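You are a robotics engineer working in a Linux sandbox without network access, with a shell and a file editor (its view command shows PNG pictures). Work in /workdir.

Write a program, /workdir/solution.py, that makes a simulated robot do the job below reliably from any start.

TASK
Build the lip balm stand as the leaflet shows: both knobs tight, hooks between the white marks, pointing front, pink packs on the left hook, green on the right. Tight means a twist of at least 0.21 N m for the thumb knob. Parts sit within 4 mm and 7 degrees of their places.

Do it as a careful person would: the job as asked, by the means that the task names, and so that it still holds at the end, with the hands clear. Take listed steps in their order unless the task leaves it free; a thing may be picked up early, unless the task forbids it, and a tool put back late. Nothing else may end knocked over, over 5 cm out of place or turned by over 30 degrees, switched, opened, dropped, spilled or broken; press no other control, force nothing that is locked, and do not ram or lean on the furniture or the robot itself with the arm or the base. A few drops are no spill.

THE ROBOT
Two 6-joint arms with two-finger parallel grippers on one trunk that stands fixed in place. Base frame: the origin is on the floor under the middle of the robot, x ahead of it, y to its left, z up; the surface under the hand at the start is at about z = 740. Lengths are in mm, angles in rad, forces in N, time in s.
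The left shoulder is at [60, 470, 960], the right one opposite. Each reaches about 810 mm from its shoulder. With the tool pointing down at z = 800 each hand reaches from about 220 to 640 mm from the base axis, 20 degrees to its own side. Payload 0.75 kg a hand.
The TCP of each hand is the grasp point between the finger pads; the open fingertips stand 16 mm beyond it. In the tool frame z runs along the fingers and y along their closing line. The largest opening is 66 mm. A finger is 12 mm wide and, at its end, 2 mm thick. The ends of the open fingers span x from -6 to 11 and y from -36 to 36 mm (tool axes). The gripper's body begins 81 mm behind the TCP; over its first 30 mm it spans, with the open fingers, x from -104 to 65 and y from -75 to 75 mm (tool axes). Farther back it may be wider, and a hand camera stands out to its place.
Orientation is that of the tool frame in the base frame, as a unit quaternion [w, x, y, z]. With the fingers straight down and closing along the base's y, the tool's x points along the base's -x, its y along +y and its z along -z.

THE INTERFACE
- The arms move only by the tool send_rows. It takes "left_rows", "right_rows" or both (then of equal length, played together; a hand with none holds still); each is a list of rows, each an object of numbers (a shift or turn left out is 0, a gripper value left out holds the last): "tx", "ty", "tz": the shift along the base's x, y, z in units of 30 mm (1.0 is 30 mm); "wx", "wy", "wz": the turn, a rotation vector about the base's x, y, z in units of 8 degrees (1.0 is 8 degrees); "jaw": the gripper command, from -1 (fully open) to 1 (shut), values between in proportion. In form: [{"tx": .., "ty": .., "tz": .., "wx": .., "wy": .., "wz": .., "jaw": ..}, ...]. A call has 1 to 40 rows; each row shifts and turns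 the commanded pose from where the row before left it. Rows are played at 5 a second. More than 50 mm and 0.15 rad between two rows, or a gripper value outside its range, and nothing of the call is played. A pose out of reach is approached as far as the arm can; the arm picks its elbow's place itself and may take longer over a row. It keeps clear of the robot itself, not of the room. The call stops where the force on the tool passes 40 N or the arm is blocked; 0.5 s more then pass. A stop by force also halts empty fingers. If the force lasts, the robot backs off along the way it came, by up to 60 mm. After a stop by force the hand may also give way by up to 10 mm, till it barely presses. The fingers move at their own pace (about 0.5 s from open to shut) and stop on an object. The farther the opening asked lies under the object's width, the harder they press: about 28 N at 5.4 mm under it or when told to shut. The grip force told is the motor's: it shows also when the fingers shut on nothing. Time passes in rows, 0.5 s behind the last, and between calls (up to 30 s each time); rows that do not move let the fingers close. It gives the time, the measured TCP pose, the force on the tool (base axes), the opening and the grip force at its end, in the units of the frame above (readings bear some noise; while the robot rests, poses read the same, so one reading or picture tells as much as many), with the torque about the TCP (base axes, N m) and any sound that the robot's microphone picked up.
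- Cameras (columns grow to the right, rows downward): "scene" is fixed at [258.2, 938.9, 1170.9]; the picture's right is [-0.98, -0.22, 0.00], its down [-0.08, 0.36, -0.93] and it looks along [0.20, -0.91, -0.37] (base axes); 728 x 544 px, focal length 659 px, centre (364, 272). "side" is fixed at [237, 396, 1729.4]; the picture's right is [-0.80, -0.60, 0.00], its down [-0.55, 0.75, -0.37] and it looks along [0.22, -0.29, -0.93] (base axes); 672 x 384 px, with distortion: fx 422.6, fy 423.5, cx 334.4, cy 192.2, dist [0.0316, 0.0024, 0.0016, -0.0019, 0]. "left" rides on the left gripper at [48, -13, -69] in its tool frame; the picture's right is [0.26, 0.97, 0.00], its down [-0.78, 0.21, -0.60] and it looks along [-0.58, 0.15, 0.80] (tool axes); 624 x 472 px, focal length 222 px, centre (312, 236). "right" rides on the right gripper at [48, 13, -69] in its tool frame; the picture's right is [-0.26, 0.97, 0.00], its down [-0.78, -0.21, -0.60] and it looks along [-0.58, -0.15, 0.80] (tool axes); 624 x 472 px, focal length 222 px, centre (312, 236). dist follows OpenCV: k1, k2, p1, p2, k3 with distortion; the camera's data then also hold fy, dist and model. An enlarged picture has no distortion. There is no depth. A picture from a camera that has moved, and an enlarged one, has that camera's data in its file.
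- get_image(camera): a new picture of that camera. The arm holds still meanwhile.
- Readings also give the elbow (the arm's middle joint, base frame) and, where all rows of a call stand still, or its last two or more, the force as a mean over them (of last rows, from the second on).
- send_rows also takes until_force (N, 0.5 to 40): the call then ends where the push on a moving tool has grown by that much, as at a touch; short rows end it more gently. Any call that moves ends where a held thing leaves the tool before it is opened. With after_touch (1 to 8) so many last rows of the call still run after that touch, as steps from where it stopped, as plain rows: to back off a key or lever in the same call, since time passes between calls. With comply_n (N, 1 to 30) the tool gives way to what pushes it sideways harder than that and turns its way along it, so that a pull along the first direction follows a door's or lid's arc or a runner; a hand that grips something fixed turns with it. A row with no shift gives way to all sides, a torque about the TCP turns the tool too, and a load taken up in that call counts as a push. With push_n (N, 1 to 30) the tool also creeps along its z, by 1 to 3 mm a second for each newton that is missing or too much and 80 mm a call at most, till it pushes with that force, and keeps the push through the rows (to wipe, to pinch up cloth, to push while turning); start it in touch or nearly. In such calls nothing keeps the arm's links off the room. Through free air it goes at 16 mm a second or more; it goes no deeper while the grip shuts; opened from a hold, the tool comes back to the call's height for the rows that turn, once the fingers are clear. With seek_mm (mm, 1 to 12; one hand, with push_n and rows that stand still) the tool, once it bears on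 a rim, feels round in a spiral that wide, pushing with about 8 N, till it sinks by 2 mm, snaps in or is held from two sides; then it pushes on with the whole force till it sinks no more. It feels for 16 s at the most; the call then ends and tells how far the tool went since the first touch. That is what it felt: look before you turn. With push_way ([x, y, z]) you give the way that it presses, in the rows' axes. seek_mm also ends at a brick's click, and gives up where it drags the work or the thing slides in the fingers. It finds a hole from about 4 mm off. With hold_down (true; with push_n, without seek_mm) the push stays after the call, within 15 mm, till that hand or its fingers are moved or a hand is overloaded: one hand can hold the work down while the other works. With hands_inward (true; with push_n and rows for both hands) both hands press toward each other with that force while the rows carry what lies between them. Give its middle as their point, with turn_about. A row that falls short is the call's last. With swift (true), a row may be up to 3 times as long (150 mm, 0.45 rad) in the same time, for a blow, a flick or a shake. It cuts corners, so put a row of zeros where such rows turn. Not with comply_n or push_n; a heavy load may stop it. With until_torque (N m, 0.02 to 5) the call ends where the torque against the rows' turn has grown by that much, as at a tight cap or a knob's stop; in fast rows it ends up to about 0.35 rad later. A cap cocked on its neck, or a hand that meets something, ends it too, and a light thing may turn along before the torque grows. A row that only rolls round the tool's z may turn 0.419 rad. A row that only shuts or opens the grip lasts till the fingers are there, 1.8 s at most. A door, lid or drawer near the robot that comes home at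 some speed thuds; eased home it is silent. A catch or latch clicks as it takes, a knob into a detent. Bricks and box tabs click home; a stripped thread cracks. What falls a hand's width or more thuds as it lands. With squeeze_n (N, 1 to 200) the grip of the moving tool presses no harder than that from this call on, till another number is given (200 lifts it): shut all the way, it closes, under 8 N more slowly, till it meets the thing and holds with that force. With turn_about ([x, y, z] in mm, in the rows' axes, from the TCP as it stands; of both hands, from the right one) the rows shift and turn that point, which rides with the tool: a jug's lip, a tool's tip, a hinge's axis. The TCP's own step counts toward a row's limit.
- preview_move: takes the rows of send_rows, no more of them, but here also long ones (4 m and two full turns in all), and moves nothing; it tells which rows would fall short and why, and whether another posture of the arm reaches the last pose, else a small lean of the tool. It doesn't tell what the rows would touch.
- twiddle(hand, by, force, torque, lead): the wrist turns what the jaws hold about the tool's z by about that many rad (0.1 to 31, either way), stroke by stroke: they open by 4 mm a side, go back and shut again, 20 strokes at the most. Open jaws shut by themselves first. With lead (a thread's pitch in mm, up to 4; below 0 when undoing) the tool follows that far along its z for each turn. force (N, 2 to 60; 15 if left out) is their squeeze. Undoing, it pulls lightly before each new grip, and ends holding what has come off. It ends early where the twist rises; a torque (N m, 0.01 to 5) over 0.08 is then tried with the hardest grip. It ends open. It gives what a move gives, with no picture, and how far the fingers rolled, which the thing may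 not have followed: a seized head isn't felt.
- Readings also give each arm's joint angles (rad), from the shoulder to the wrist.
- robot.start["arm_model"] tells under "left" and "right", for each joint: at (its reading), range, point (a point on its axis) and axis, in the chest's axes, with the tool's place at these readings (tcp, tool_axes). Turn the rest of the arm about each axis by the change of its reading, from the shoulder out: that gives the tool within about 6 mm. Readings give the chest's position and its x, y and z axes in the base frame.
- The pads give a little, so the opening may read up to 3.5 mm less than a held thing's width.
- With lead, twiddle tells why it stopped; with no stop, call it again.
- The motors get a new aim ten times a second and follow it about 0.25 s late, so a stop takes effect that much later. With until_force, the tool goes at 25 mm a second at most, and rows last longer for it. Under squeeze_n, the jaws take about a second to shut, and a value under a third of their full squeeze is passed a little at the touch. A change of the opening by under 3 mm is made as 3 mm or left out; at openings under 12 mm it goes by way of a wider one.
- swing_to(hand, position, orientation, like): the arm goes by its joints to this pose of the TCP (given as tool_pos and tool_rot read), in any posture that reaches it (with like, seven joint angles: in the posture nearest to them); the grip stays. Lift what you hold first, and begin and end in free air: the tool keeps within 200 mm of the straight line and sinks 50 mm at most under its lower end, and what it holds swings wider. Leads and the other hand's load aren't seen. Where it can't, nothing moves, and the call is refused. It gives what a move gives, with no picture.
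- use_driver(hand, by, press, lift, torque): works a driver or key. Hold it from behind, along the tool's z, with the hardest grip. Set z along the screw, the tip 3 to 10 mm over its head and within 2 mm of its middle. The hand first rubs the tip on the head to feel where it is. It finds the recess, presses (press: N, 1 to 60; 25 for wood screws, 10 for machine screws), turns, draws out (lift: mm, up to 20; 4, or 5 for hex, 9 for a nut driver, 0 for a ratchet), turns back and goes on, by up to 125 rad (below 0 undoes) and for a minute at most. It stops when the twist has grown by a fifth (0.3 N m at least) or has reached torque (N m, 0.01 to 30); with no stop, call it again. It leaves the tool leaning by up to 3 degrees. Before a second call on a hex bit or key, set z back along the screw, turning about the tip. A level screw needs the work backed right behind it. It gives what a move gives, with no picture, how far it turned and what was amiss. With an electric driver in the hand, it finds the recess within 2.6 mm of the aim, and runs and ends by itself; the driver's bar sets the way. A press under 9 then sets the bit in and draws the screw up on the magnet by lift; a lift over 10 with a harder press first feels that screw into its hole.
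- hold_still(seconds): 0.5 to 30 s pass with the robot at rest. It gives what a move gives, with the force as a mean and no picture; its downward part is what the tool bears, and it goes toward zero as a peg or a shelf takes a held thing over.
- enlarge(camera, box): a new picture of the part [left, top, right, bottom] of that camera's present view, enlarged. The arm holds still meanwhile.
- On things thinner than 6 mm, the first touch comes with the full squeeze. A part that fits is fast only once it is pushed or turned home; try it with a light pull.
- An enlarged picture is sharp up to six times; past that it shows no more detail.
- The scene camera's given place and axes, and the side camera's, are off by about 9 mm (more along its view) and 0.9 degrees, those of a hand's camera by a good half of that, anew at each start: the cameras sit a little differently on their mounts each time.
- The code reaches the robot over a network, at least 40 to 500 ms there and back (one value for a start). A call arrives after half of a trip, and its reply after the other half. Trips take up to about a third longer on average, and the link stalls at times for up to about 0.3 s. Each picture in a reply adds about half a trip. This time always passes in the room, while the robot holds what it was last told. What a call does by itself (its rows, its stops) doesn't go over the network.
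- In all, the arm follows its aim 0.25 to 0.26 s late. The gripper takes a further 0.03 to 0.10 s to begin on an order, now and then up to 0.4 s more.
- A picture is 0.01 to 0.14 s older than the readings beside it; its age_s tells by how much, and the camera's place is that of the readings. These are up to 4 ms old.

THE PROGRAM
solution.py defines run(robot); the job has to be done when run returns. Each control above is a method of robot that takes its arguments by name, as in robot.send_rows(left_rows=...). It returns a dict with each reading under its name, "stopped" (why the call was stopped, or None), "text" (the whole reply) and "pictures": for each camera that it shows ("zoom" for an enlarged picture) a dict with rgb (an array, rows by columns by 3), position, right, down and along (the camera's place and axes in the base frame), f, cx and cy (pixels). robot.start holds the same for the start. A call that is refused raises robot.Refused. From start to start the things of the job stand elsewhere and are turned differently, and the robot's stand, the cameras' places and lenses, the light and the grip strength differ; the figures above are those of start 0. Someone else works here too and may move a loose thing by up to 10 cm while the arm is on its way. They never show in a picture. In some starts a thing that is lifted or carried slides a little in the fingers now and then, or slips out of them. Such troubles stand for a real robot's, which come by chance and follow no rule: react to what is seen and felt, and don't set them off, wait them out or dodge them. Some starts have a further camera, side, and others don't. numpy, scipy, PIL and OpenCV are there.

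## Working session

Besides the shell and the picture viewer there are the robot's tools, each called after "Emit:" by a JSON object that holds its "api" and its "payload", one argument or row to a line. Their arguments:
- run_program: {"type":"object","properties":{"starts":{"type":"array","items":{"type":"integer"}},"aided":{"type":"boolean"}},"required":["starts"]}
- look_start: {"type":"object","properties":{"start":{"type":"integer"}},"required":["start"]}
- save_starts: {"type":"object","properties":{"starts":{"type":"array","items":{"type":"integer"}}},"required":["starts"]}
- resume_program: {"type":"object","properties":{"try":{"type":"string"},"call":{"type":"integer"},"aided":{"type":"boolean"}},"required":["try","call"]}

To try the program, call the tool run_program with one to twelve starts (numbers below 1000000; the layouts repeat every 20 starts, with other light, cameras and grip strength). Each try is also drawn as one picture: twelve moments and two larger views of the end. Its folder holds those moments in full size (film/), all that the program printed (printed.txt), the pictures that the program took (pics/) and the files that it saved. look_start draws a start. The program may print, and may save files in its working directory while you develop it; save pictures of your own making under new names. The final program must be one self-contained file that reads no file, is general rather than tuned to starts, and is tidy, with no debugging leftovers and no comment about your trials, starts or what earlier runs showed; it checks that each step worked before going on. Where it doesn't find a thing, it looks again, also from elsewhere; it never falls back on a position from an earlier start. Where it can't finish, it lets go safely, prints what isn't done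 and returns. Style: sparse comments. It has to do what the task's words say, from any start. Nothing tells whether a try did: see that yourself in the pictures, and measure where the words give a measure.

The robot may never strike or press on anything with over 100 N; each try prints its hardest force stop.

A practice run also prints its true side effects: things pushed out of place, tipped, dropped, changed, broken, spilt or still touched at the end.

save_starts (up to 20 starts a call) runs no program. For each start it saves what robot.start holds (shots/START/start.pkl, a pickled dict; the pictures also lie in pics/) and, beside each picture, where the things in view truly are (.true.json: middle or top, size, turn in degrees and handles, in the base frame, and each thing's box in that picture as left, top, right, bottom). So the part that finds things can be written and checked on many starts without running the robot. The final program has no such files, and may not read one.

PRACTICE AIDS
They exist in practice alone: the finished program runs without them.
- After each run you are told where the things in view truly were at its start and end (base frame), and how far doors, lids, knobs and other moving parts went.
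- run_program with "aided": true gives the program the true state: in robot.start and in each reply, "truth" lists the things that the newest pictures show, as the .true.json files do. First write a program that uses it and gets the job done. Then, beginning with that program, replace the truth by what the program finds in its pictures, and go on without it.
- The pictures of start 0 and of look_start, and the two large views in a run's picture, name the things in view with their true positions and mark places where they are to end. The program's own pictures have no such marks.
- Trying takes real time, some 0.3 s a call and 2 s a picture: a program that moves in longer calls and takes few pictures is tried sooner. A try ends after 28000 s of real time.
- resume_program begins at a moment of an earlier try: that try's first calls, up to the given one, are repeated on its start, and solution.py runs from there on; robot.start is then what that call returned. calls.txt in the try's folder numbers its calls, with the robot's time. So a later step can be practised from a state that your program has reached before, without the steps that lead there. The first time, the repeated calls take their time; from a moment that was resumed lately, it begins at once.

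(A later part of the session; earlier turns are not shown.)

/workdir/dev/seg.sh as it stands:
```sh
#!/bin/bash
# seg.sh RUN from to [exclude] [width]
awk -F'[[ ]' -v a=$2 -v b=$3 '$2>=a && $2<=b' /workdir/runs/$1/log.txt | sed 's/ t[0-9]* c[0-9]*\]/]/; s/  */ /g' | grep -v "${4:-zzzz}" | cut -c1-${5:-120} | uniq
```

Emit:
{"api": "run_program", "payload": {
  "starts": [21,22,24,26,28,30,31,32,35,36,37,38],
  "aided": true
}}

```text
start 21: the program ran to its end; ended at 1774 s after 1077 calls; force stops 0; side effects: none; picture: runs/032_start21/film.png
truly, at the start (base frame, mm): stand foot middle [521.0, 158.0, 764.0], turned 9.0 degrees; square post middle [517.0, 312.0, 748.0], turned -86.0 degrees; square post middle [512.0, 410.0, 748.0], turned -80.0 degrees; cross bar middle [357.0, 138.0, 750.0], turned -89.0 degrees; display hook middle [528.0, -58.0, 787.0], turned -71.0 degrees; lip balm pack middle [340.0, -123.0, 801.0], turned -71.0 degrees; lip balm pack middle [429.0, -181.0, 801.0], turned -71.0 degrees; display hook middle [556.0, -137.0, 787.0], turned -71.0 degrees; lip balm pack middle [368.0, -203.0, 801.0], turned -71.0 degrees; lip balm pack middle [402.0, -102.0, 801.0], turned -71.0 degrees; thumb knob middle [332.0, 334.0, 750.0], turned 84.0 degrees; thumb knob middle [323.0, 393.0, 750.0], turned 113.0 degrees; parts block middle [469.0, -123.0, 768.0], turned -71.0 degrees; lotion pump middle [398.0, 484.0, 815.0], turned 0.0 degrees; lotion pump middle [473.0, 484.0, 815.0], turned 0.0 degrees; lotion pump middle [548.0, 484.0, 815.0], turned 0.0 degrees
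truly, at the end (base frame, mm): stand foot middle [521.0, 158.0, 764.0], turned 9.0 degrees; square post middle [419.0, 173.0, 864.0], turned -83.0 degrees; square post middle [614.0, 203.0, 864.0], turned -82.0 degrees; cross bar middle [516.0, 187.0, 952.0], turned -172.0 degrees; display hook middle [424.0, 53.0, 797.0], turned -154.0 degrees; lip balm pack middle [333.0, 228.0, 807.0], turned -154.0 degrees; lip balm pack middle [286.0, 132.0, 803.0], turned -154.0 degrees; display hook middle [344.0, 13.0, 792.0], turned -154.0 degrees; lip balm pack middle [258.0, 191.0, 802.0], turned -154.0 degrees; lip balm pack middle [362.0, 169.0, 809.0], turned -154.0 degrees; thumb knob middle [419.0, 173.0, 972.0], turned 77.0 degrees; thumb knob middle [614.0, 203.0, 972.0], turned -75.0 degrees; lotion pump middle [398.0, 484.0, 815.0], turned 0.0 degrees; lotion pump middle [473.0, 484.0, 815.0], turned 0.0 degrees; lotion pump middle [548.0, 484.0, 815.0], turned 0.0 degrees; pump rack middle [473.0, 490.0, 785.0], turned -90.0 degrees
Trying again: the post had to be drawn into the open first
Trying again: no way to handle the hook
Trying again: the hook has slipped out
Trying again: the left arm was stopped on its way
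Trying again: the hook can't be found
Trying again: the hook isn't where it should be
Trying again: the hook can't be found
Trying again: the hook can't be found
Trying again: the hook can't be found
Not done: left hook, right hook, rear pink pack, rear green pack, front pink pack, front green pack

start 22: the program ran to its end; ended at 1672 s after 902 calls; force stops 0; side effects: none; picture: runs/032_start22/film.png
truly, at the start (base frame, mm): stand foot middle [543.0, 202.0, 764.0], turned -96.0 degrees; square post middle [526.0, 368.0, 748.0], turned -92.0 degrees; square post middle [518.0, 431.0, 748.0], turned -100.0 degrees; cross bar middle [375.0, 187.0, 750.0], turned 62.0 degrees; display hook middle [552.0, -26.0, 787.0], turned -98.0 degrees; lip balm pack middle [355.0, 2.0, 801.0], turned -98.0 degrees; lip balm pack middle [407.0, -90.0, 801.0], turned -98.0 degrees; display hook middle [540.0, -109.0, 787.0], turned -98.0 degrees; lip balm pack middle [343.0, -81.0, 801.0], turned -98.0 degrees; lip balm pack middle [419.0, -7.0, 801.0], turned -98.0 degrees; thumb knob middle [307.0, 337.0, 750.0], turned -135.0 degrees; thumb knob middle [373.0, 366.0, 750.0], turned 81.0 degrees; lotion pump middle [473.0, 534.0, 815.0], turned 0.0 degrees; lotion pump middle [398.0, 534.0, 815.0], turned 0.0 degrees; lotion pump middle [548.0, 534.0, 815.0], turned 0.0 degrees; pump rack middle [473.0, 540.0, 785.0], turned -90.0 degrees
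truly, at the end (base frame, mm): stand foot middle [543.0, 202.0, 764.0], turned -96.0 degrees; square post middle [561.0, 101.0, 864.0], turned -97.0 degrees; square post middle [583.0, 296.0, 864.0], turned 173.0 degrees; cross bar middle [572.0, 199.0, 952.0], turned 84.0 degrees; display hook middle [525.0, 162.0, 953.0], turned -96.0 degrees; lip balm pack middle [548.0, 243.0, 904.0], turned -96.0 degrees; lip balm pack middle [520.0, 247.0, 905.0], turned -96.0 degrees; display hook middle [534.0, 245.0, 953.0], turned -96.0 degrees; lip balm pack middle [539.0, 161.0, 904.0], turned -96.0 degrees; lip balm pack middle [511.0, 164.0, 905.0], turned -96.0 degrees; thumb knob middle [583.0, 296.0, 972.0], turned 122.0 degrees; thumb knob middle [561.0, 101.0, 972.0], turned -45.0 degrees; lotion pump middle [398.0, 534.0, 815.0], turned 0.0 degrees; lotion pump middle [473.0, 534.0, 815.0], turned 0.0 degrees; teal t-shirt middle [475.0, -429.0, 763.0], its own corners (two of the hem, then the upper outer ends) [[398.0, -478.0, 742.0], [484.0, -509.0, 755.0], [557.0, -493.0, 751.0], [407.0, -346.0, 741.0]], the middle of its top edge [586.0, -423.0, 754.0], 24% lying open; lotion pump middle [548.0, 534.0, 815.0], turned 0.0 degrees
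The stand is built.

start 24: the program ran to its end; ended at 1459 s after 1006 calls; force stops 0; side effects: none; picture: runs/032_start24/film.png
truly, at the start (base frame, mm): stand foot middle [510.0, 170.0, 764.0], turned 95.0 degrees; square post middle [520.0, 315.0, 748.0], turned -90.0 degrees; square post middle [491.0, 412.0, 748.0], turned -88.0 degrees; cross bar middle [323.0, 33.0, 750.0], turned -100.0 degrees; display hook middle [634.0, -105.0, 787.0], turned -112.0 degrees; lip balm pack middle [449.0, -32.0, 801.0], turned -112.0 degrees; lip balm pack middle [478.0, -134.0, 801.0], turned -112.0 degrees; display hook middle [603.0, -183.0, 787.0], turned -112.0 degrees; lip balm pack middle [418.0, -110.0, 801.0], turned -112.0 degrees; lip balm pack middle [510.0, -56.0, 801.0], turned -112.0 degrees; thumb knob middle [315.0, 268.0, 750.0], turned 70.0 degrees; thumb knob middle [325.0, 346.0, 750.0], turned 85.0 degrees; parts block middle [547.0, -116.0, 768.0], turned -112.0 degrees; lotion pump middle [398.0, 484.0, 815.0], turned 0.0 degrees; lotion pump middle [473.0, 484.0, 815.0], turned 0.0 degrees; lotion pump middle [548.0, 484.0, 815.0], turned 0.0 degrees
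truly, at the end (base frame, mm): stand foot middle [458.0, 176.0, 764.0], turned 120.0 degrees; square post middle [481.0, 77.0, 864.0], turned -151.0 degrees; square post middle [383.0, 246.0, 864.0], turned -61.0 degrees; cross bar middle [432.0, 162.0, 952.0], turned -60.0 degrees; display hook middle [448.0, 220.0, 953.0], turned 120.0 degrees; lip balm pack middle [504.0, 154.0, 905.0], turned 120.0 degrees; lip balm pack middle [478.0, 139.0, 905.0], turned 120.0 degrees; display hook middle [491.0, 146.0, 953.0], turned 120.0 degrees; lip balm pack middle [435.0, 213.0, 905.0], turned 120.0 degrees; lip balm pack middle [461.0, 228.0, 905.0], turned 120.0 degrees; thumb knob middle [383.0, 246.0, 972.0], turned -48.0 degrees; thumb knob middle [481.0, 77.0, 972.0], turned -51.0 degrees; lotion pump middle [398.0, 484.0, 815.0], turned 0.0 degrees; lotion pump middle [473.0, 484.0, 815.0], turned 0.0 degrees; lotion pump middle [548.0, 484.0, 815.0], turned 0.0 degrees; pump rack middle [473.0, 490.0, 785.0], turned -90.0 degrees
Trying again: the post had to be drawn into the open first
The stand is built.

start 26: the program ran to its end; ended at 1668 s after 1109 calls; force stops 0; side effects: none; picture: runs/032_start26/film.png
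truly, at the start (base frame, mm): stand foot middle [482.0, 104.0, 764.0], turned -105.0 degrees; square post middle [452.0, 276.0, 748.0], turned -94.0 degrees; square post middle [461.0, 353.0, 748.0], turned -103.0 degrees; cross bar middle [281.0, 53.0, 750.0], turned -86.0 degrees; display hook middle [564.0, -96.0, 787.0], turned -77.0 degrees; lip balm pack middle [370.0, -141.0, 801.0], turned -77.0 degrees; lip balm pack middle [452.0, -208.0, 801.0], turned -77.0 degrees; display hook middle [583.0, -178.0, 787.0], turned -77.0 degrees; lip balm pack middle [389.0, -223.0, 801.0], turned -77.0 degrees; lip balm pack middle [433.0, -126.0, 801.0], turned -77.0 degrees; thumb knob middle [298.0, 279.0, 750.0], turned 96.0 degrees; thumb knob middle [306.0, 341.0, 750.0], turned 94.0 degrees; parts block middle [498.0, -155.0, 768.0], turned -77.0 degrees; lotion pump middle [348.0, 434.0, 815.0], turned 0.0 degrees; lotion pump middle [423.0, 434.0, 815.0], turned 0.0 degrees; lotion pump middle [498.0, 434.0, 815.0], turned 0.0 degrees
truly, at the end (base frame, mm): stand foot middle [482.0, 103.0, 764.0], turned -105.0 degrees; square post middle [535.0, 191.0, 864.0], turned -106.0 degrees; square post middle [486.0, 1.0, 864.0], turned -105.0 degrees; cross bar middle [510.0, 97.0, 952.0], turned -105.0 degrees; display hook middle [458.0, 67.0, 953.0], turned -105.0 degrees; lip balm pack middle [464.0, 150.0, 905.0], turned -105.0 degrees; lip balm pack middle [492.0, 143.0, 904.0], turned -104.0 degrees; display hook middle [479.0, 146.0, 953.0], turned -105.0 degrees; lip balm pack middle [473.0, 64.0, 904.0], turned -104.0 degrees; lip balm pack middle [444.0, 71.0, 905.0], turned -105.0 degrees; thumb knob middle [535.0, 191.0, 972.0], turned -90.0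 degrees; thumb knob middle [485.0, 1.0, 972.0], turned -155.0 degrees; lotion pump middle [348.0, 434.0, 815.0], turned 0.0 degrees; lotion pump middle [423.0, 434.0, 815.0], turned 0.0 degrees; lotion pump middle [498.0, 434.0, 815.0], turned 0.0 degrees; pump rack middle [423.0, 440.0, 785.0], turned -90.0 degrees
The stand is built.

start 28: the program ran to its end; ended at 2873 s after 1738 calls; force stops 0; side effects: none; picture: runs/032_start28/film.png
truly, at the start (base frame, mm): stand foot middle [514.0, 196.0, 764.0], turned 179.0 degrees; square post middle [506.0, 311.0, 748.0], turned -92.0 degrees; square post middle [516.0, 403.0, 748.0], turned -79.0 degrees; cross bar middle [323.0, 126.0, 750.0], turned -71.0 degrees; display hook middle [522.0, -37.0, 787.0], turned -87.0 degrees; lip balm pack middle [323.0, -47.0, 801.0], turned -87.0 degrees; lip balm pack middle [393.0, -128.0, 801.0], turned -87.0 degrees; display hook middle [526.0, -121.0, 787.0], turned -87.0 degrees; lip balm pack middle [328.0, -131.0, 801.0], turned -87.0 degrees; lip balm pack middle [388.0, -44.0, 801.0], turned -87.0 degrees; thumb knob middle [324.0, 324.0, 750.0], turned 59.0 degrees; thumb knob middle [320.0, 399.0, 750.0], turned 76.0 degrees; parts block middle [447.0, -83.0, 768.0], turned -87.0 degrees; lotion pump middle [398.0, 484.0, 815.0], turned 0.0 degrees; lotion pump middle [473.0, 484.0, 815.0], turned 0.0 degrees; lotion pump middle [548.0, 484.0, 815.0], turned 0.0 degrees
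truly, at the end (base frame, mm): stand foot middle [442.0, 160.0, 764.0], turned -102.0 degrees; square post middle [452.0, 57.0, 864.0], turned -102.0 degrees; square post middle [492.0, 250.0, 864.0], turned -12.0 degrees; cross bar middle [472.0, 153.0, 952.0], turned -102.0 degrees; display hook middle [439.0, 203.0, 953.0], turned -102.0 degrees; lip balm pack middle [243.0, -267.0, 801.0], turned -13.0 degrees; lip balm pack middle [337.0, -233.0, 801.0], turned -13.0 degrees; display hook middle [421.0, 121.0, 953.0], turned -102.0 degrees; lip balm pack middle [323.0, -291.0, 801.0], turned -13.0 degrees; lip balm pack middle [258.0, -203.0, 801.0], turned -13.0 degrees; thumb knob middle [452.0, 57.0, 972.0], turned -180.0 degrees; thumb knob middle [493.0, 250.0, 972.0], turned -27.0 degrees; lotion pump middle [398.0, 484.0, 815.0], turned 0.0 degrees; lotion pump middle [473.0, 484.0, 815.0], turned 0.0 degrees; lotion pump middle [548.0, 484.0, 815.0], turned 0.0 degrees; pump rack middle [473.0, 490.0, 785.0], turned -90.0 degrees
Trying again: the foot isn't where it should be
Trying again: the foot can't be found
Trying again: the foot can't be found
Trying again: the foot can't be found
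Trying again: the hook wasn't caught
Trying again: the hook isn't where it should be
Trying again: the pink pack isn't where it should be
Trying again: the pink pack can't be found
Trying again: the pink pack can't be found
Trying again: the pink pack can't be found
Trying again: the pink pack can't be found
Trying again: the pink pack can't be found
Trying again: the pink pack can't be found
Trying again: the pink pack can't be found
Not done: rear pink pack, rear green pack, front pink pack, front green pack

start 30: the program ran to its end; ended at 1853 s after 1127 calls; force stops 0; side effects: none; picture: runs/032_start30/film.png
truly, at the start (base frame, mm): stand foot middle [578.0, 20.0, 764.0], turned 91.0 degrees; square post middle [569.0, 176.0, 748.0], turned -88.0 degrees; square post middle [570.0, 265.0, 748.0], turned -81.0 degrees; cross bar middle [405.0, 23.0, 750.0], turned -70.0 degrees; display hook middle [694.0, -224.0, 787.0], turned -94.0 degrees; lip balm pack middle [496.0, -211.0, 801.0], turned -94.0 degrees; lip balm pack middle [555.0, -299.0, 801.0], turned -94.0 degrees; display hook middle [689.0, -307.0, 787.0], turned -94.0 degrees; lip balm pack middle [490.0, -294.0, 801.0], turned -94.0 degrees; lip balm pack middle [561.0, -215.0, 801.0], turned -94.0 degrees; thumb knob middle [377.0, 161.0, 750.0], turned 92.0 degrees; thumb knob middle [419.0, 258.0, 750.0], turned 62.0 degrees; lotion pump middle [448.0, 334.0, 815.0], turned 0.0 degrees; parts block middle [615.0, -261.0, 768.0], turned -94.0 degrees; lotion pump middle [523.0, 334.0, 815.0], turned 0.0 degrees; pump rack middle [523.0, 340.0, 785.0], turned -90.0 degrees
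truly, at the end (base frame, mm): stand foot middle [482.0, 135.0, 764.0], turned 121.0 degrees; square post middle [406.0, 204.0, 864.0], turned -59.0 degrees; square post middle [506.0, 36.0, 864.0], turned 121.0 degrees; cross bar middle [457.0, 120.0, 952.0], turned -59.0 degrees; display hook middle [473.0, 177.0, 953.0], turned 121.0 degrees; lip balm pack middle [528.0, 113.0, 905.0], turned 121.0 degrees; lip balm pack middle [503.0, 98.0, 904.0], turned 121.0 degrees; display hook middle [515.0, 106.0, 953.0], turned 121.0 degrees; lip balm pack middle [460.0, 170.0, 904.0], turned 121.0 degrees; lip balm pack middle [485.0, 185.0, 905.0], turned 121.0 degrees; thumb knob middle [507.0, 36.0, 972.0], turned -110.0 degrees; thumb knob middle [406.0, 204.0, 972.0], turned 9.0 degrees; lotion pump middle [448.0, 334.0, 815.0], turned 0.0 degrees; lotion pump middle [523.0, 334.0, 815.0], turned 0.0 degrees; pump rack middle [523.0, 340.0, 785.0], turned -90.0 degrees; lotion pump middle [598.0, 334.0, 815.0], turned 0.0 degrees
Trying again: the post has slipped out
The stand is built.

start 31: the program ran to its end; ended at 1346 s after 962 calls; force stops 0; side effects: none; picture: runs/032_start31/film.png
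truly, at the start (base frame, mm): stand foot middle [569.0, 193.0, 764.0], turned -19.0 degrees; square post middle [558.0, 346.0, 748.0], turned -86.0 degrees; square post middle [567.0, 438.0, 748.0], turned -80.0 degrees; cross bar middle [370.0, 190.0, 750.0], turned -88.0 degrees; display hook middle [566.0, 14.0, 787.0], turned -79.0 degrees; lip balm pack middle [370.0, -22.0, 801.0], turned -79.0 degrees; lip balm pack middle [449.0, -93.0, 801.0], turned -79.0 degrees; display hook middle [581.0, -68.0, 787.0], turned -79.0 degrees; lip balm pack middle [385.0, -105.0, 801.0], turned -79.0 degrees; lip balm pack middle [434.0, -10.0, 801.0], turned -79.0 degrees; thumb knob middle [408.0, 335.0, 750.0], turned 95.0 degrees; thumb knob middle [399.0, 388.0, 750.0], turned 91.0 degrees; lotion pump middle [448.0, 534.0, 815.0], turned 0.0 degrees; lotion pump middle [523.0, 534.0, 815.0], turned 0.0 degrees; lotion pump middle [598.0, 534.0, 815.0], turned 0.0 degrees; parts block middle [498.0, -41.0, 768.0], turned -79.0 degrees
truly, at the end (base frame, mm): stand foot middle [569.0, 193.0, 764.0], turned -19.0 degrees; square post middle [672.0, 189.0, 864.0], turned -110.0 degrees; square post middle [486.0, 253.0, 864.0], turned 159.0 degrees; cross bar middle [578.0, 222.0, 952.0], turned 161.0 degrees; display hook middle [525.0, 195.0, 953.0], turned -19.0 degrees; lip balm pack middle [529.0, 209.0, 904.0], turned -19.0 degrees; lip balm pack middle [520.0, 181.0, 905.0], turned -19.0 degrees; display hook middle [605.0, 167.0, 953.0], turned -19.0 degrees; lip balm pack middle [599.0, 151.0, 905.0], turned -20.0 degrees; lip balm pack middle [610.0, 180.0, 904.0], turned -20.0 degrees; thumb knob middle [672.0, 189.0, 972.0], turned -29.0 degrees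; thumb knob middle [485.0, 253.0, 972.0], turned 57.0 degrees; lotion pump middle [448.0, 534.0, 815.0], turned 0.0 degrees; lotion pump middle [523.0, 534.0, 815.0], turned 0.0 degrees; teal t-shirt middle [525.0, -429.0, 763.0], its own corners (two of the hem, then the upper outer ends) [[448.0, -478.0, 742.0], [534.0, -509.0, 755.0], [607.0, -493.0, 751.0], [457.0, -346.0, 741.0]], the middle of its top edge [636.0, -423.0, 754.0], 24% lying open; pump rack middle [523.0, 540.0, 785.0], turned -90.0 degrees
The stand is built.

start 32: the program ran to its end; ended at 1720 s after 965 calls; force stops 0; side effects: none; picture: runs/032_start32/film.png
truly, at the start (base frame, mm): stand foot middle [489.0, -2.0, 764.0], turned -97.0 degrees; square post middle [544.0, 166.0, 748.0], turned -98.0 degrees; square post middle [495.0, 253.0, 748.0], turned -93.0 degrees; cross bar middle [372.0, 13.0, 750.0], turned -90.0 degrees; display hook middle [532.0, -207.0, 787.0], turned -85.0 degrees; lip balm pack middle [334.0, -224.0, 801.0], turned -85.0 degrees; lip balm pack middle [406.0, -302.0, 801.0], turned -85.0 degrees; display hook middle [539.0, -291.0, 787.0], turned -85.0 degrees; lip balm pack middle [341.0, -308.0, 801.0], turned -85.0 degrees; lip balm pack middle [398.0, -219.0, 801.0], turned -85.0 degrees; thumb knob middle [308.0, 173.0, 750.0], turned 162.0 degrees; thumb knob middle [335.0, 277.0, 750.0], turned -90.0 degrees; parts block middle [459.0, -256.0, 768.0], turned -85.0 degrees; lotion pump middle [398.0, 334.0, 815.0], turned 0.0 degrees; lotion pump middle [473.0, 334.0, 815.0], turned 0.0 degrees; lotion pump middle [548.0, 334.0, 815.0], turned 0.0 degrees
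truly, at the end (base frame, mm): stand foot middle [489.0, -2.0, 764.0], turned -97.0 degrees; square post middle [507.0, -103.0, 864.0], turned 82.0 degrees; square post middle [531.0, 91.0, 864.0], turned -97.0 degrees; cross bar middle [519.0, -6.0, 952.0], turned -97.0 degrees; display hook middle [471.0, -43.0, 953.0], turned -97.0 degrees; lip balm pack middle [466.0, 44.0, 905.0], turned -97.0 degrees; lip balm pack middle [497.0, 40.0, 904.0], turned -97.0 degrees; display hook middle [482.0, 42.0, 953.0], turned -97.0 degrees; lip balm pack middle [485.0, -44.0, 905.0], turned -97.0 degrees; lip balm pack middle [456.0, -41.0, 905.0], turned -98.0 degrees; thumb knob middle [507.0, -103.0, 972.0], turned 6.0 degrees; thumb knob middle [531.0, 91.0, 972.0], turned 124.0 degrees; lotion pump middle [398.0, 334.0, 815.0], turned 0.0 degrees; lotion pump middle [473.0, 334.0, 815.0], turned 0.0 degrees; lotion pump middle [548.0, 334.0, 815.0], turned 0.0 degrees; pump rack middle [473.0, 340.0, 785.0], turned -90.0 degrees
The stand is built.

start 35: the program ran to its end; ended at 1432 s after 811 calls; force stops 0; side effects: none; picture: runs/032_start35/film.png
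truly, at the start (base frame, mm): stand foot middle [478.0, 185.0, 764.0], turned 16.0 degrees; square post middle [482.0, 323.0, 748.0], turned -85.0 degrees; square post middle [456.0, 380.0, 748.0], turned -97.0 degrees; cross bar middle [299.0, 173.0, 750.0], turned -100.0 degrees; display hook middle [578.0, -44.0, 787.0], turned -75.0 degrees; lip balm pack middle [386.0, -95.0, 801.0], turned -75.0 degrees; lip balm pack middle [471.0, -160.0, 801.0], turned -75.0 degrees; display hook middle [600.0, -125.0, 787.0], turned -75.0 degrees; lip balm pack middle [408.0, -176.0, 801.0], turned -75.0 degrees; lip balm pack middle [449.0, -78.0, 801.0], turned -75.0 degrees; thumb knob middle [282.0, 322.0, 750.0], turned 91.0 degrees; thumb knob middle [285.0, 377.0, 750.0], turned 107.0 degrees; lotion pump middle [348.0, 484.0, 815.0], turned 0.0 degrees; lotion pump middle [423.0, 484.0, 815.0], turned 0.0 degrees; parts block middle [515.0, -104.0, 768.0], turned -75.0 degrees; lotion pump middle [498.0, 484.0, 815.0], turned 0.0 degrees
truly, at the end (base frame, mm): stand foot middle [478.0, 185.0, 764.0], turned 16.0 degrees; square post middle [564.0, 240.0, 864.0], turned -75.0 degrees; square post middle [375.0, 186.0, 864.0], turned -76.0 degrees; cross bar middle [470.0, 214.0, 952.0], turned -164.0 degrees; display hook middle [441.0, 161.0, 953.0], turned 16.0 degrees; lip balm pack middle [437.0, 175.0, 905.0], turned 16.0 degrees; lip balm pack middle [446.0, 146.0, 905.0], turned 16.0 degrees; display hook middle [521.0, 183.0, 953.0], turned 16.0 degrees; lip balm pack middle [525.0, 169.0, 905.0], turned 16.0 degrees; lip balm pack middle [518.0, 196.0, 905.0], turned 16.0 degrees; thumb knob middle [564.0, 240.0, 972.0], turned -149.0 degrees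; thumb knob middle [375.0, 186.0, 972.0], turned -109.0 degrees; lotion pump middle [348.0, 484.0, 815.0], turned 0.0 degrees; lotion pump middle [423.0, 484.0, 815.0], turned 0.0 degrees; lotion pump middle [498.0, 484.0, 815.0], turned 0.0 degrees; pump rack middle [423.0, 490.0, 785.0], turned -90.0 degrees
The stand is built.

start 36: the program ran to its end; ended at 2002 s after 1104 calls; force stops 0; side effects: none; picture: runs/032_start36/film.png
truly, at the start (base frame, mm): stand foot middle [479.0, 141.0, 764.0], turned -174.0 degrees; square post middle [481.0, 269.0, 748.0], turned -96.0 degrees; square post middle [484.0, 316.0, 748.0], turned -88.0 degrees; cross bar middle [291.0, 116.0, 750.0], turned 94.0 degrees; display hook middle [593.0, -87.0, 787.0], turned -69.0 degrees; lip balm pack middle [408.0, -160.0, 801.0], turned -69.0 degrees; lip balm pack middle [499.0, -214.0, 801.0], turned -69.0 degrees; display hook middle [624.0, -165.0, 787.0], turned -69.0 degrees; lip balm pack middle [439.0, -238.0, 801.0], turned -69.0 degrees; lip balm pack middle [469.0, -136.0, 801.0], turned -69.0 degrees; thumb knob middle [332.0, 272.0, 750.0], turned 80.0 degrees; thumb knob middle [364.0, 363.0, 750.0], turned 74.0 degrees; parts block middle [537.0, -154.0, 768.0], turned -69.0 degrees; lotion pump middle [348.0, 434.0, 815.0], turned 0.0 degrees; lotion pump middle [423.0, 434.0, 815.0], turned 0.0 degrees
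truly, at the end (base frame, mm): stand foot middle [461.0, 118.0, 764.0], turned -104.0 degrees; square post middle [513.0, 207.0, 864.0], turned -15.0 degrees; square post middle [467.0, 16.0, 864.0], turned -14.0 degrees; cross bar middle [490.0, 111.0, 952.0], turned -103.0 degrees; display hook middle [458.0, 163.0, 953.0], turned -103.0 degrees; lip balm pack middle [444.0, 166.0, 905.0], turned -104.0 degrees; lip balm pack middle [472.0, 159.0, 905.0], turned -104.0 degrees; display hook middle [438.0, 80.0, 953.0], turned -103.0 degrees; lip balm pack middle [452.0, 77.0, 905.0], turned -104.0 degrees; lip balm pack middle [424.0, 83.0, 905.0], turned -104.0 degrees; thumb knob middle [467.0, 16.0, 972.0], turned -124.0 degrees; thumb knob middle [513.0, 207.0, 972.0], turned -6.0 degrees; lotion pump middle [348.0, 434.0, 815.0], turned 0.0 degrees; lotion pump middle [423.0, 434.0, 815.0], turned 0.0 degrees; lotion pump middle [498.0, 434.0, 815.0], turned 0.0 degrees; pump rack middle [423.0, 440.0, 785.0], turned -90.0 degrees
The stand is built.

start 37: the program ran to its end; ended at 1418 s after 1019 calls; force stops 0; side effects: none; picture: runs/032_start37/film.png
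truly, at the start (base frame, mm): stand foot middle [490.0, 131.0, 764.0], turned 163.0 degrees; square post middle [506.0, 275.0, 748.0], turned -88.0 degrees; square post middle [538.0, 350.0, 748.0], turned -95.0 degrees; cross bar middle [299.0, 72.0, 750.0], turned 92.0 degrees; display hook middle [557.0, -60.0, 787.0], turned -73.0 degrees; lip balm pack middle [367.0, -118.0, 801.0], turned -73.0 degrees; lip balm pack middle [454.0, -179.0, 801.0], turned -73.0 degrees; display hook middle [582.0, -140.0, 787.0], turned -73.0 degrees; lip balm pack middle [392.0, -198.0, 801.0], turned -73.0 degrees; lip balm pack middle [429.0, -99.0, 801.0], turned -73.0 degrees; thumb knob middle [305.0, 237.0, 750.0], turned -115.0 degrees; thumb knob middle [379.0, 331.0, 750.0], turned 67.0 degrees; parts block middle [496.0, -122.0, 768.0], turned -73.0 degrees; lotion pump middle [398.0, 434.0, 815.0], turned 0.0 degrees; lotion pump middle [473.0, 434.0, 815.0], turned 0.0 degrees; pump rack middle [473.0, 440.0, 785.0], turned -90.0 degrees
truly, at the end (base frame, mm): stand foot middle [503.0, 140.0, 764.0], turned 156.0 degrees; square post middle [581.0, 73.0, 864.0], turned -114.0 degrees; square post middle [400.0, 152.0, 864.0], turned 155.0 degrees; cross bar middle [490.0, 113.0, 952.0], turned 157.0 degrees; display hook middle [468.0, 169.0, 953.0], turned 157.0 degrees; lip balm pack middle [540.0, 121.0, 905.0], turned 157.0 degrees; lip balm pack middle [552.0, 150.0, 906.0], turned 157.0 degrees; display hook middle [546.0, 135.0, 953.0], turned 157.0 degrees; lip balm pack middle [463.0, 157.0, 905.0], turned 157.0 degrees; lip balm pack middle [475.0, 184.0, 906.0], turned 156.0 degrees; thumb knob middle [400.0, 152.0, 972.0], turned 144.0 degrees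; thumb knob middle [581.0, 73.0, 972.0], turned 178.0 degrees; lotion pump middle [398.0, 434.0, 815.0], turned 0.0 degrees; lotion pump middle [473.0, 434.0, 815.0], turned 0.0 degrees; lotion pump middle [548.0, 434.0, 815.0], turned 0.0 degrees; pump rack middle [473.0, 440.0, 785.0], turned -90.0 degrees
Trying again: the cross bar isn't where it should be
The stand is built.

start 38: the program ran to its end; ended at 1250 s after 856 calls; force stops 0; side effects: wj hook1 is still touched; picture: runs/032_start38/film.png
truly, at the start (base frame, mm): stand foot middle [549.0, 153.0, 764.0], turned -85.0 degrees; square post middle [501.0, 322.0, 748.0], turned -95.0 degrees; square post middle [518.0, 401.0, 748.0], turned -96.0 degrees; cross bar middle [383.0, 121.0, 750.0], turned 100.0 degrees; display hook middle [614.0, -56.0, 787.0], turned -95.0 degrees; lip balm pack middle [416.0, -39.0, 801.0], turned -95.0 degrees; lip balm pack middle [473.0, -128.0, 801.0], turned -95.0 degrees; display hook middle [607.0, -140.0, 787.0], turned -95.0 degrees; lip balm pack middle [408.0, -122.0, 801.0], turned -95.0 degrees; lip balm pack middle [481.0, -44.0, 801.0], turned -95.0 degrees; thumb knob middle [309.0, 301.0, 750.0], turned 117.0 degrees; thumb knob middle [305.0, 396.0, 750.0], turned 94.0 degrees; parts block middle [534.0, -91.0, 768.0], turned -95.0 degrees; lotion pump middle [398.0, 484.0, 815.0], turned 0.0 degrees; lotion pump middle [473.0, 484.0, 815.0], turned 0.0 degrees
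truly, at the end (base frame, mm): stand foot middle [552.0, 154.0, 764.0], turned -86.0 degrees; square post middle [575.0, 255.0, 864.0], turned -86.0 degrees; square post middle [590.0, 58.0, 864.0], turned -86.0 degrees; cross bar middle [583.0, 157.0, 952.0], turned 94.0 degrees; display hook middle [613.0, -57.0, 787.0], turned -95.0 degrees; lip balm pack middle [415.0, -39.0, 801.0], turned -95.0 degrees; lip balm pack middle [472.0, -129.0, 801.0], turned -95.0 degrees; display hook middle [604.0, -138.0, 830.0], turned -94.0 degrees; lip balm pack middle [408.0, -123.0, 801.0], turned -95.0 degrees; lip balm pack middle [480.0, -45.0, 801.0], turned -95.0 degrees; thumb knob middle [590.0, 58.0, 972.0], turned 17.0 degrees; thumb knob middle [576.0, 255.0, 972.0], turned -15.0 degrees; parts block middle [532.0, -92.0, 768.0], turned -95.0 degrees; lotion pump middle [398.0, 484.0, 815.0], turned 0.0 degrees; lotion pump middle [473.0, 484.0, 815.0], turned 0.0 degrees; teal t-shirt middle [475.0, -479.0, 763.0], its own corners (two of the hem, then the upper outer ends) [[398.0, -528.0, 742.0], [484.0, -559.0, 755.0], [557.0, -543.0, 751.0], [407.0, -396.0, 741.0]], the middle of its top edge [586.0, -473.0, 754.0], 24% lying open
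Trying again: no way to handle the hook
Trying again: no way to handle the hook
Trying again: no way to handle the hook
Trying again: no way to handle the hook
Trying again: no way to handle the hook
Trying again: no way to handle the hook
Trying again: no way to handle the hook
Trying again: no way to handle the hook
Not done: left hook, right hook, rear pink pack, rear green pack, front pink pack, front green pack
```

```bash
cd /workdir; for s in 38 21; do echo == $s; n=$(grep "CHECKPOINT 5" runs/032_start$s/log.txt | awk '{print $NF}'); dev/seg.sh 032_start$s $n $((n+75)) "settle\|pic[0-9]" 170 | head -34; done
```

```text
== 38
[842] survey foot sigma [0.5 0.5 0.4 | 0.2 0.1 0.2] abs[1.4 0.4 0.3]
[842] CHECKPOINT 5 call 842
[842] PLACE right hook 7.9
[842] plan hook 7.9 right at[ 0. -24. -9.] z[-0.7 0.5 -0.4] y[-0.5 0. 0.9]
[843] travel right [ 598. -180. 812.] err [-0.4 1.5 0.5 | -0.1 0.1 0.3]
[844] survey hook sigma [0.3 0.2 0.2 | 0.4 0.2 0.1] abs[ 3.4 0.4 -0.7]
[847] survey hook sigma [0.3 0.2 0.2 | 0.3 0.2 0.1] abs[ 3.4 0.4 -0.7]
[853] grip right 0 -> 3.9
[855] survey hook sigma [0.8 0.4 0.4 | 1.3 0.6 0.6] abs[3.2 0.7 0.1]
[855] plan hook None
[855] LAYDOWN hook
[855] TROUBLE no way to handle the hook | fetch < mount < advance
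[855] PLACE left hook 40
[855] plan hook None
[855] LAYDOWN hook
[855] TROUBLE no way to handle the hook | fetch < mount < advance
[855] PLACE left hook 40
[855] plan hook None
[855] LAYDOWN hook
[855] TROUBLE no way to handle the hook | fetch < mount < advance
[855] PLACE left hook 40
[855] plan hook None
[855] LAYDOWN hook
[855] TROUBLE no way to handle the hook | fetch < mount < advance
[855] PLACE left hook 40
[855] plan hook None
[855] LAYDOWN hook
[855] TROUBLE no way to handle the hook | fetch < mount < advance
[855] PLACE left hook 40
[855] plan hook None
[855] LAYDOWN hook
[855] TROUBLE no way to handle the hook | fetch < mount < advance
[855] PLACE left hook 40
[855] plan hook None
== 21
[725] survey foot sigma [0.5 1.0 0.6 | 0.2 0.2 0.5] abs[-2.8 0.7 0.2]
[725] CHECKPOINT 5 call 725
[725] PLACE right hook 8.0
[725] plan hook 8.0 left at[ 0. -24. -9.] z[ 0.6 0.5 -0.6] y[-0.7 -0. -0.7]
[727] travel left [510. -26. 822.] err [2.8 1.2 1.4 | 0.1 -0.6 0.7]
[728] survey hook sigma [0.5 0.2 0.3 | 0.3 0.2 0.2] abs[-0.8 0.3 -1. ]
[732] survey hook sigma [0.4 0.2 0.3 | 0.3 0.2 0.2] abs[-1.1 0.6 -0.7]
[738] grip left 0 -> 3.5
[741] survey hook sigma [0.5 0.3 0.5 | 0.4 0.3 0.3] abs[-2.1 -0.2 0.8]
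[741] plan hook None
[741] LAYDOWN hook
[741] TROUBLE no way to handle the hook | fetch < mount < advance
[741] PLACE left hook 40
[741] plan hook None
[741] LAYDOWN hook
[743] STOP send_rows stopped in row 9 (left hand): the held thing left the tool; the commanded pose is now the measured one 
[743] TROUBLE the hook has slipped out | send < drive < travel < lay_down < fetch < mount < advance
[744] grip left 14 -> 14.1
[746] NOTSEEN block pic 176
[746] NOTSEEN hook pic 176
[747] NOTSEEN block pic 177
[747] NOTSEEN hook pic 177
[749] travel right [505. -43. 892.] err [2.5 3.0 3.6 | 0.6 0.2 0.5]
[750] NOTSEEN block pic 179
[750] NOTSEEN hook pic 179
[751] travel right [ 534. -115. 885.] err [-0.1 0.9 -4.3 | 0.1 0.2 0.3]
[752] NOTSEEN block pic 180
[752] NOTSEEN hook pic 180
[752] PROBE hook on block False
[752] SCAN [420. 54. 740.] ['hook']
[753] travel left [268. 93. 956.] err [-0.9 0.9 -1.5 | -0.4 -0.4 0.4]
[754] NOTSEEN block pic 181
[754] SCAN [360. 70. 740.] ['hook']
[755] travel left [263. 22. 971.] err [-0.6 -0.5 -3.8 | 0.0 0.2 -0.4]
```

```bash
cd /workdir; wc -l src/*.py dev/*.py; cat solution.py
```

```text
   190 src/a_base.py
   133 src/b_shape.py
   120 src/c_parts.py
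   326 src/d_vision.py
   307 src/e_arm.py
   302 src/f_world.py
   340 src/g_plan.py
   230 src/h_find.py
   341 src/i_job.py
   183 src/j_main.py
    45 dev/arm.py
    11 dev/build.py
    73 dev/bundle.py
     7 dev/ed.py
    41 dev/feas.py
    52 dev/fing.py
   119 dev/fit.py
    50 dev/geo.py
    11 dev/grasps.py
    44 dev/kin.py
    10 dev/knobs.py
    81 dev/models.py
    23 dev/refit.py
   111 dev/run.py
   118 dev/shape.py
     8 dev/show.py
    12 dev/sinks.py
    65 dev/tools.py
  3353 total
import sys; sys.path.insert(0,'/workdir/dev')
from run import *
@guarded
def run(robot):
    new(robot).run()
```

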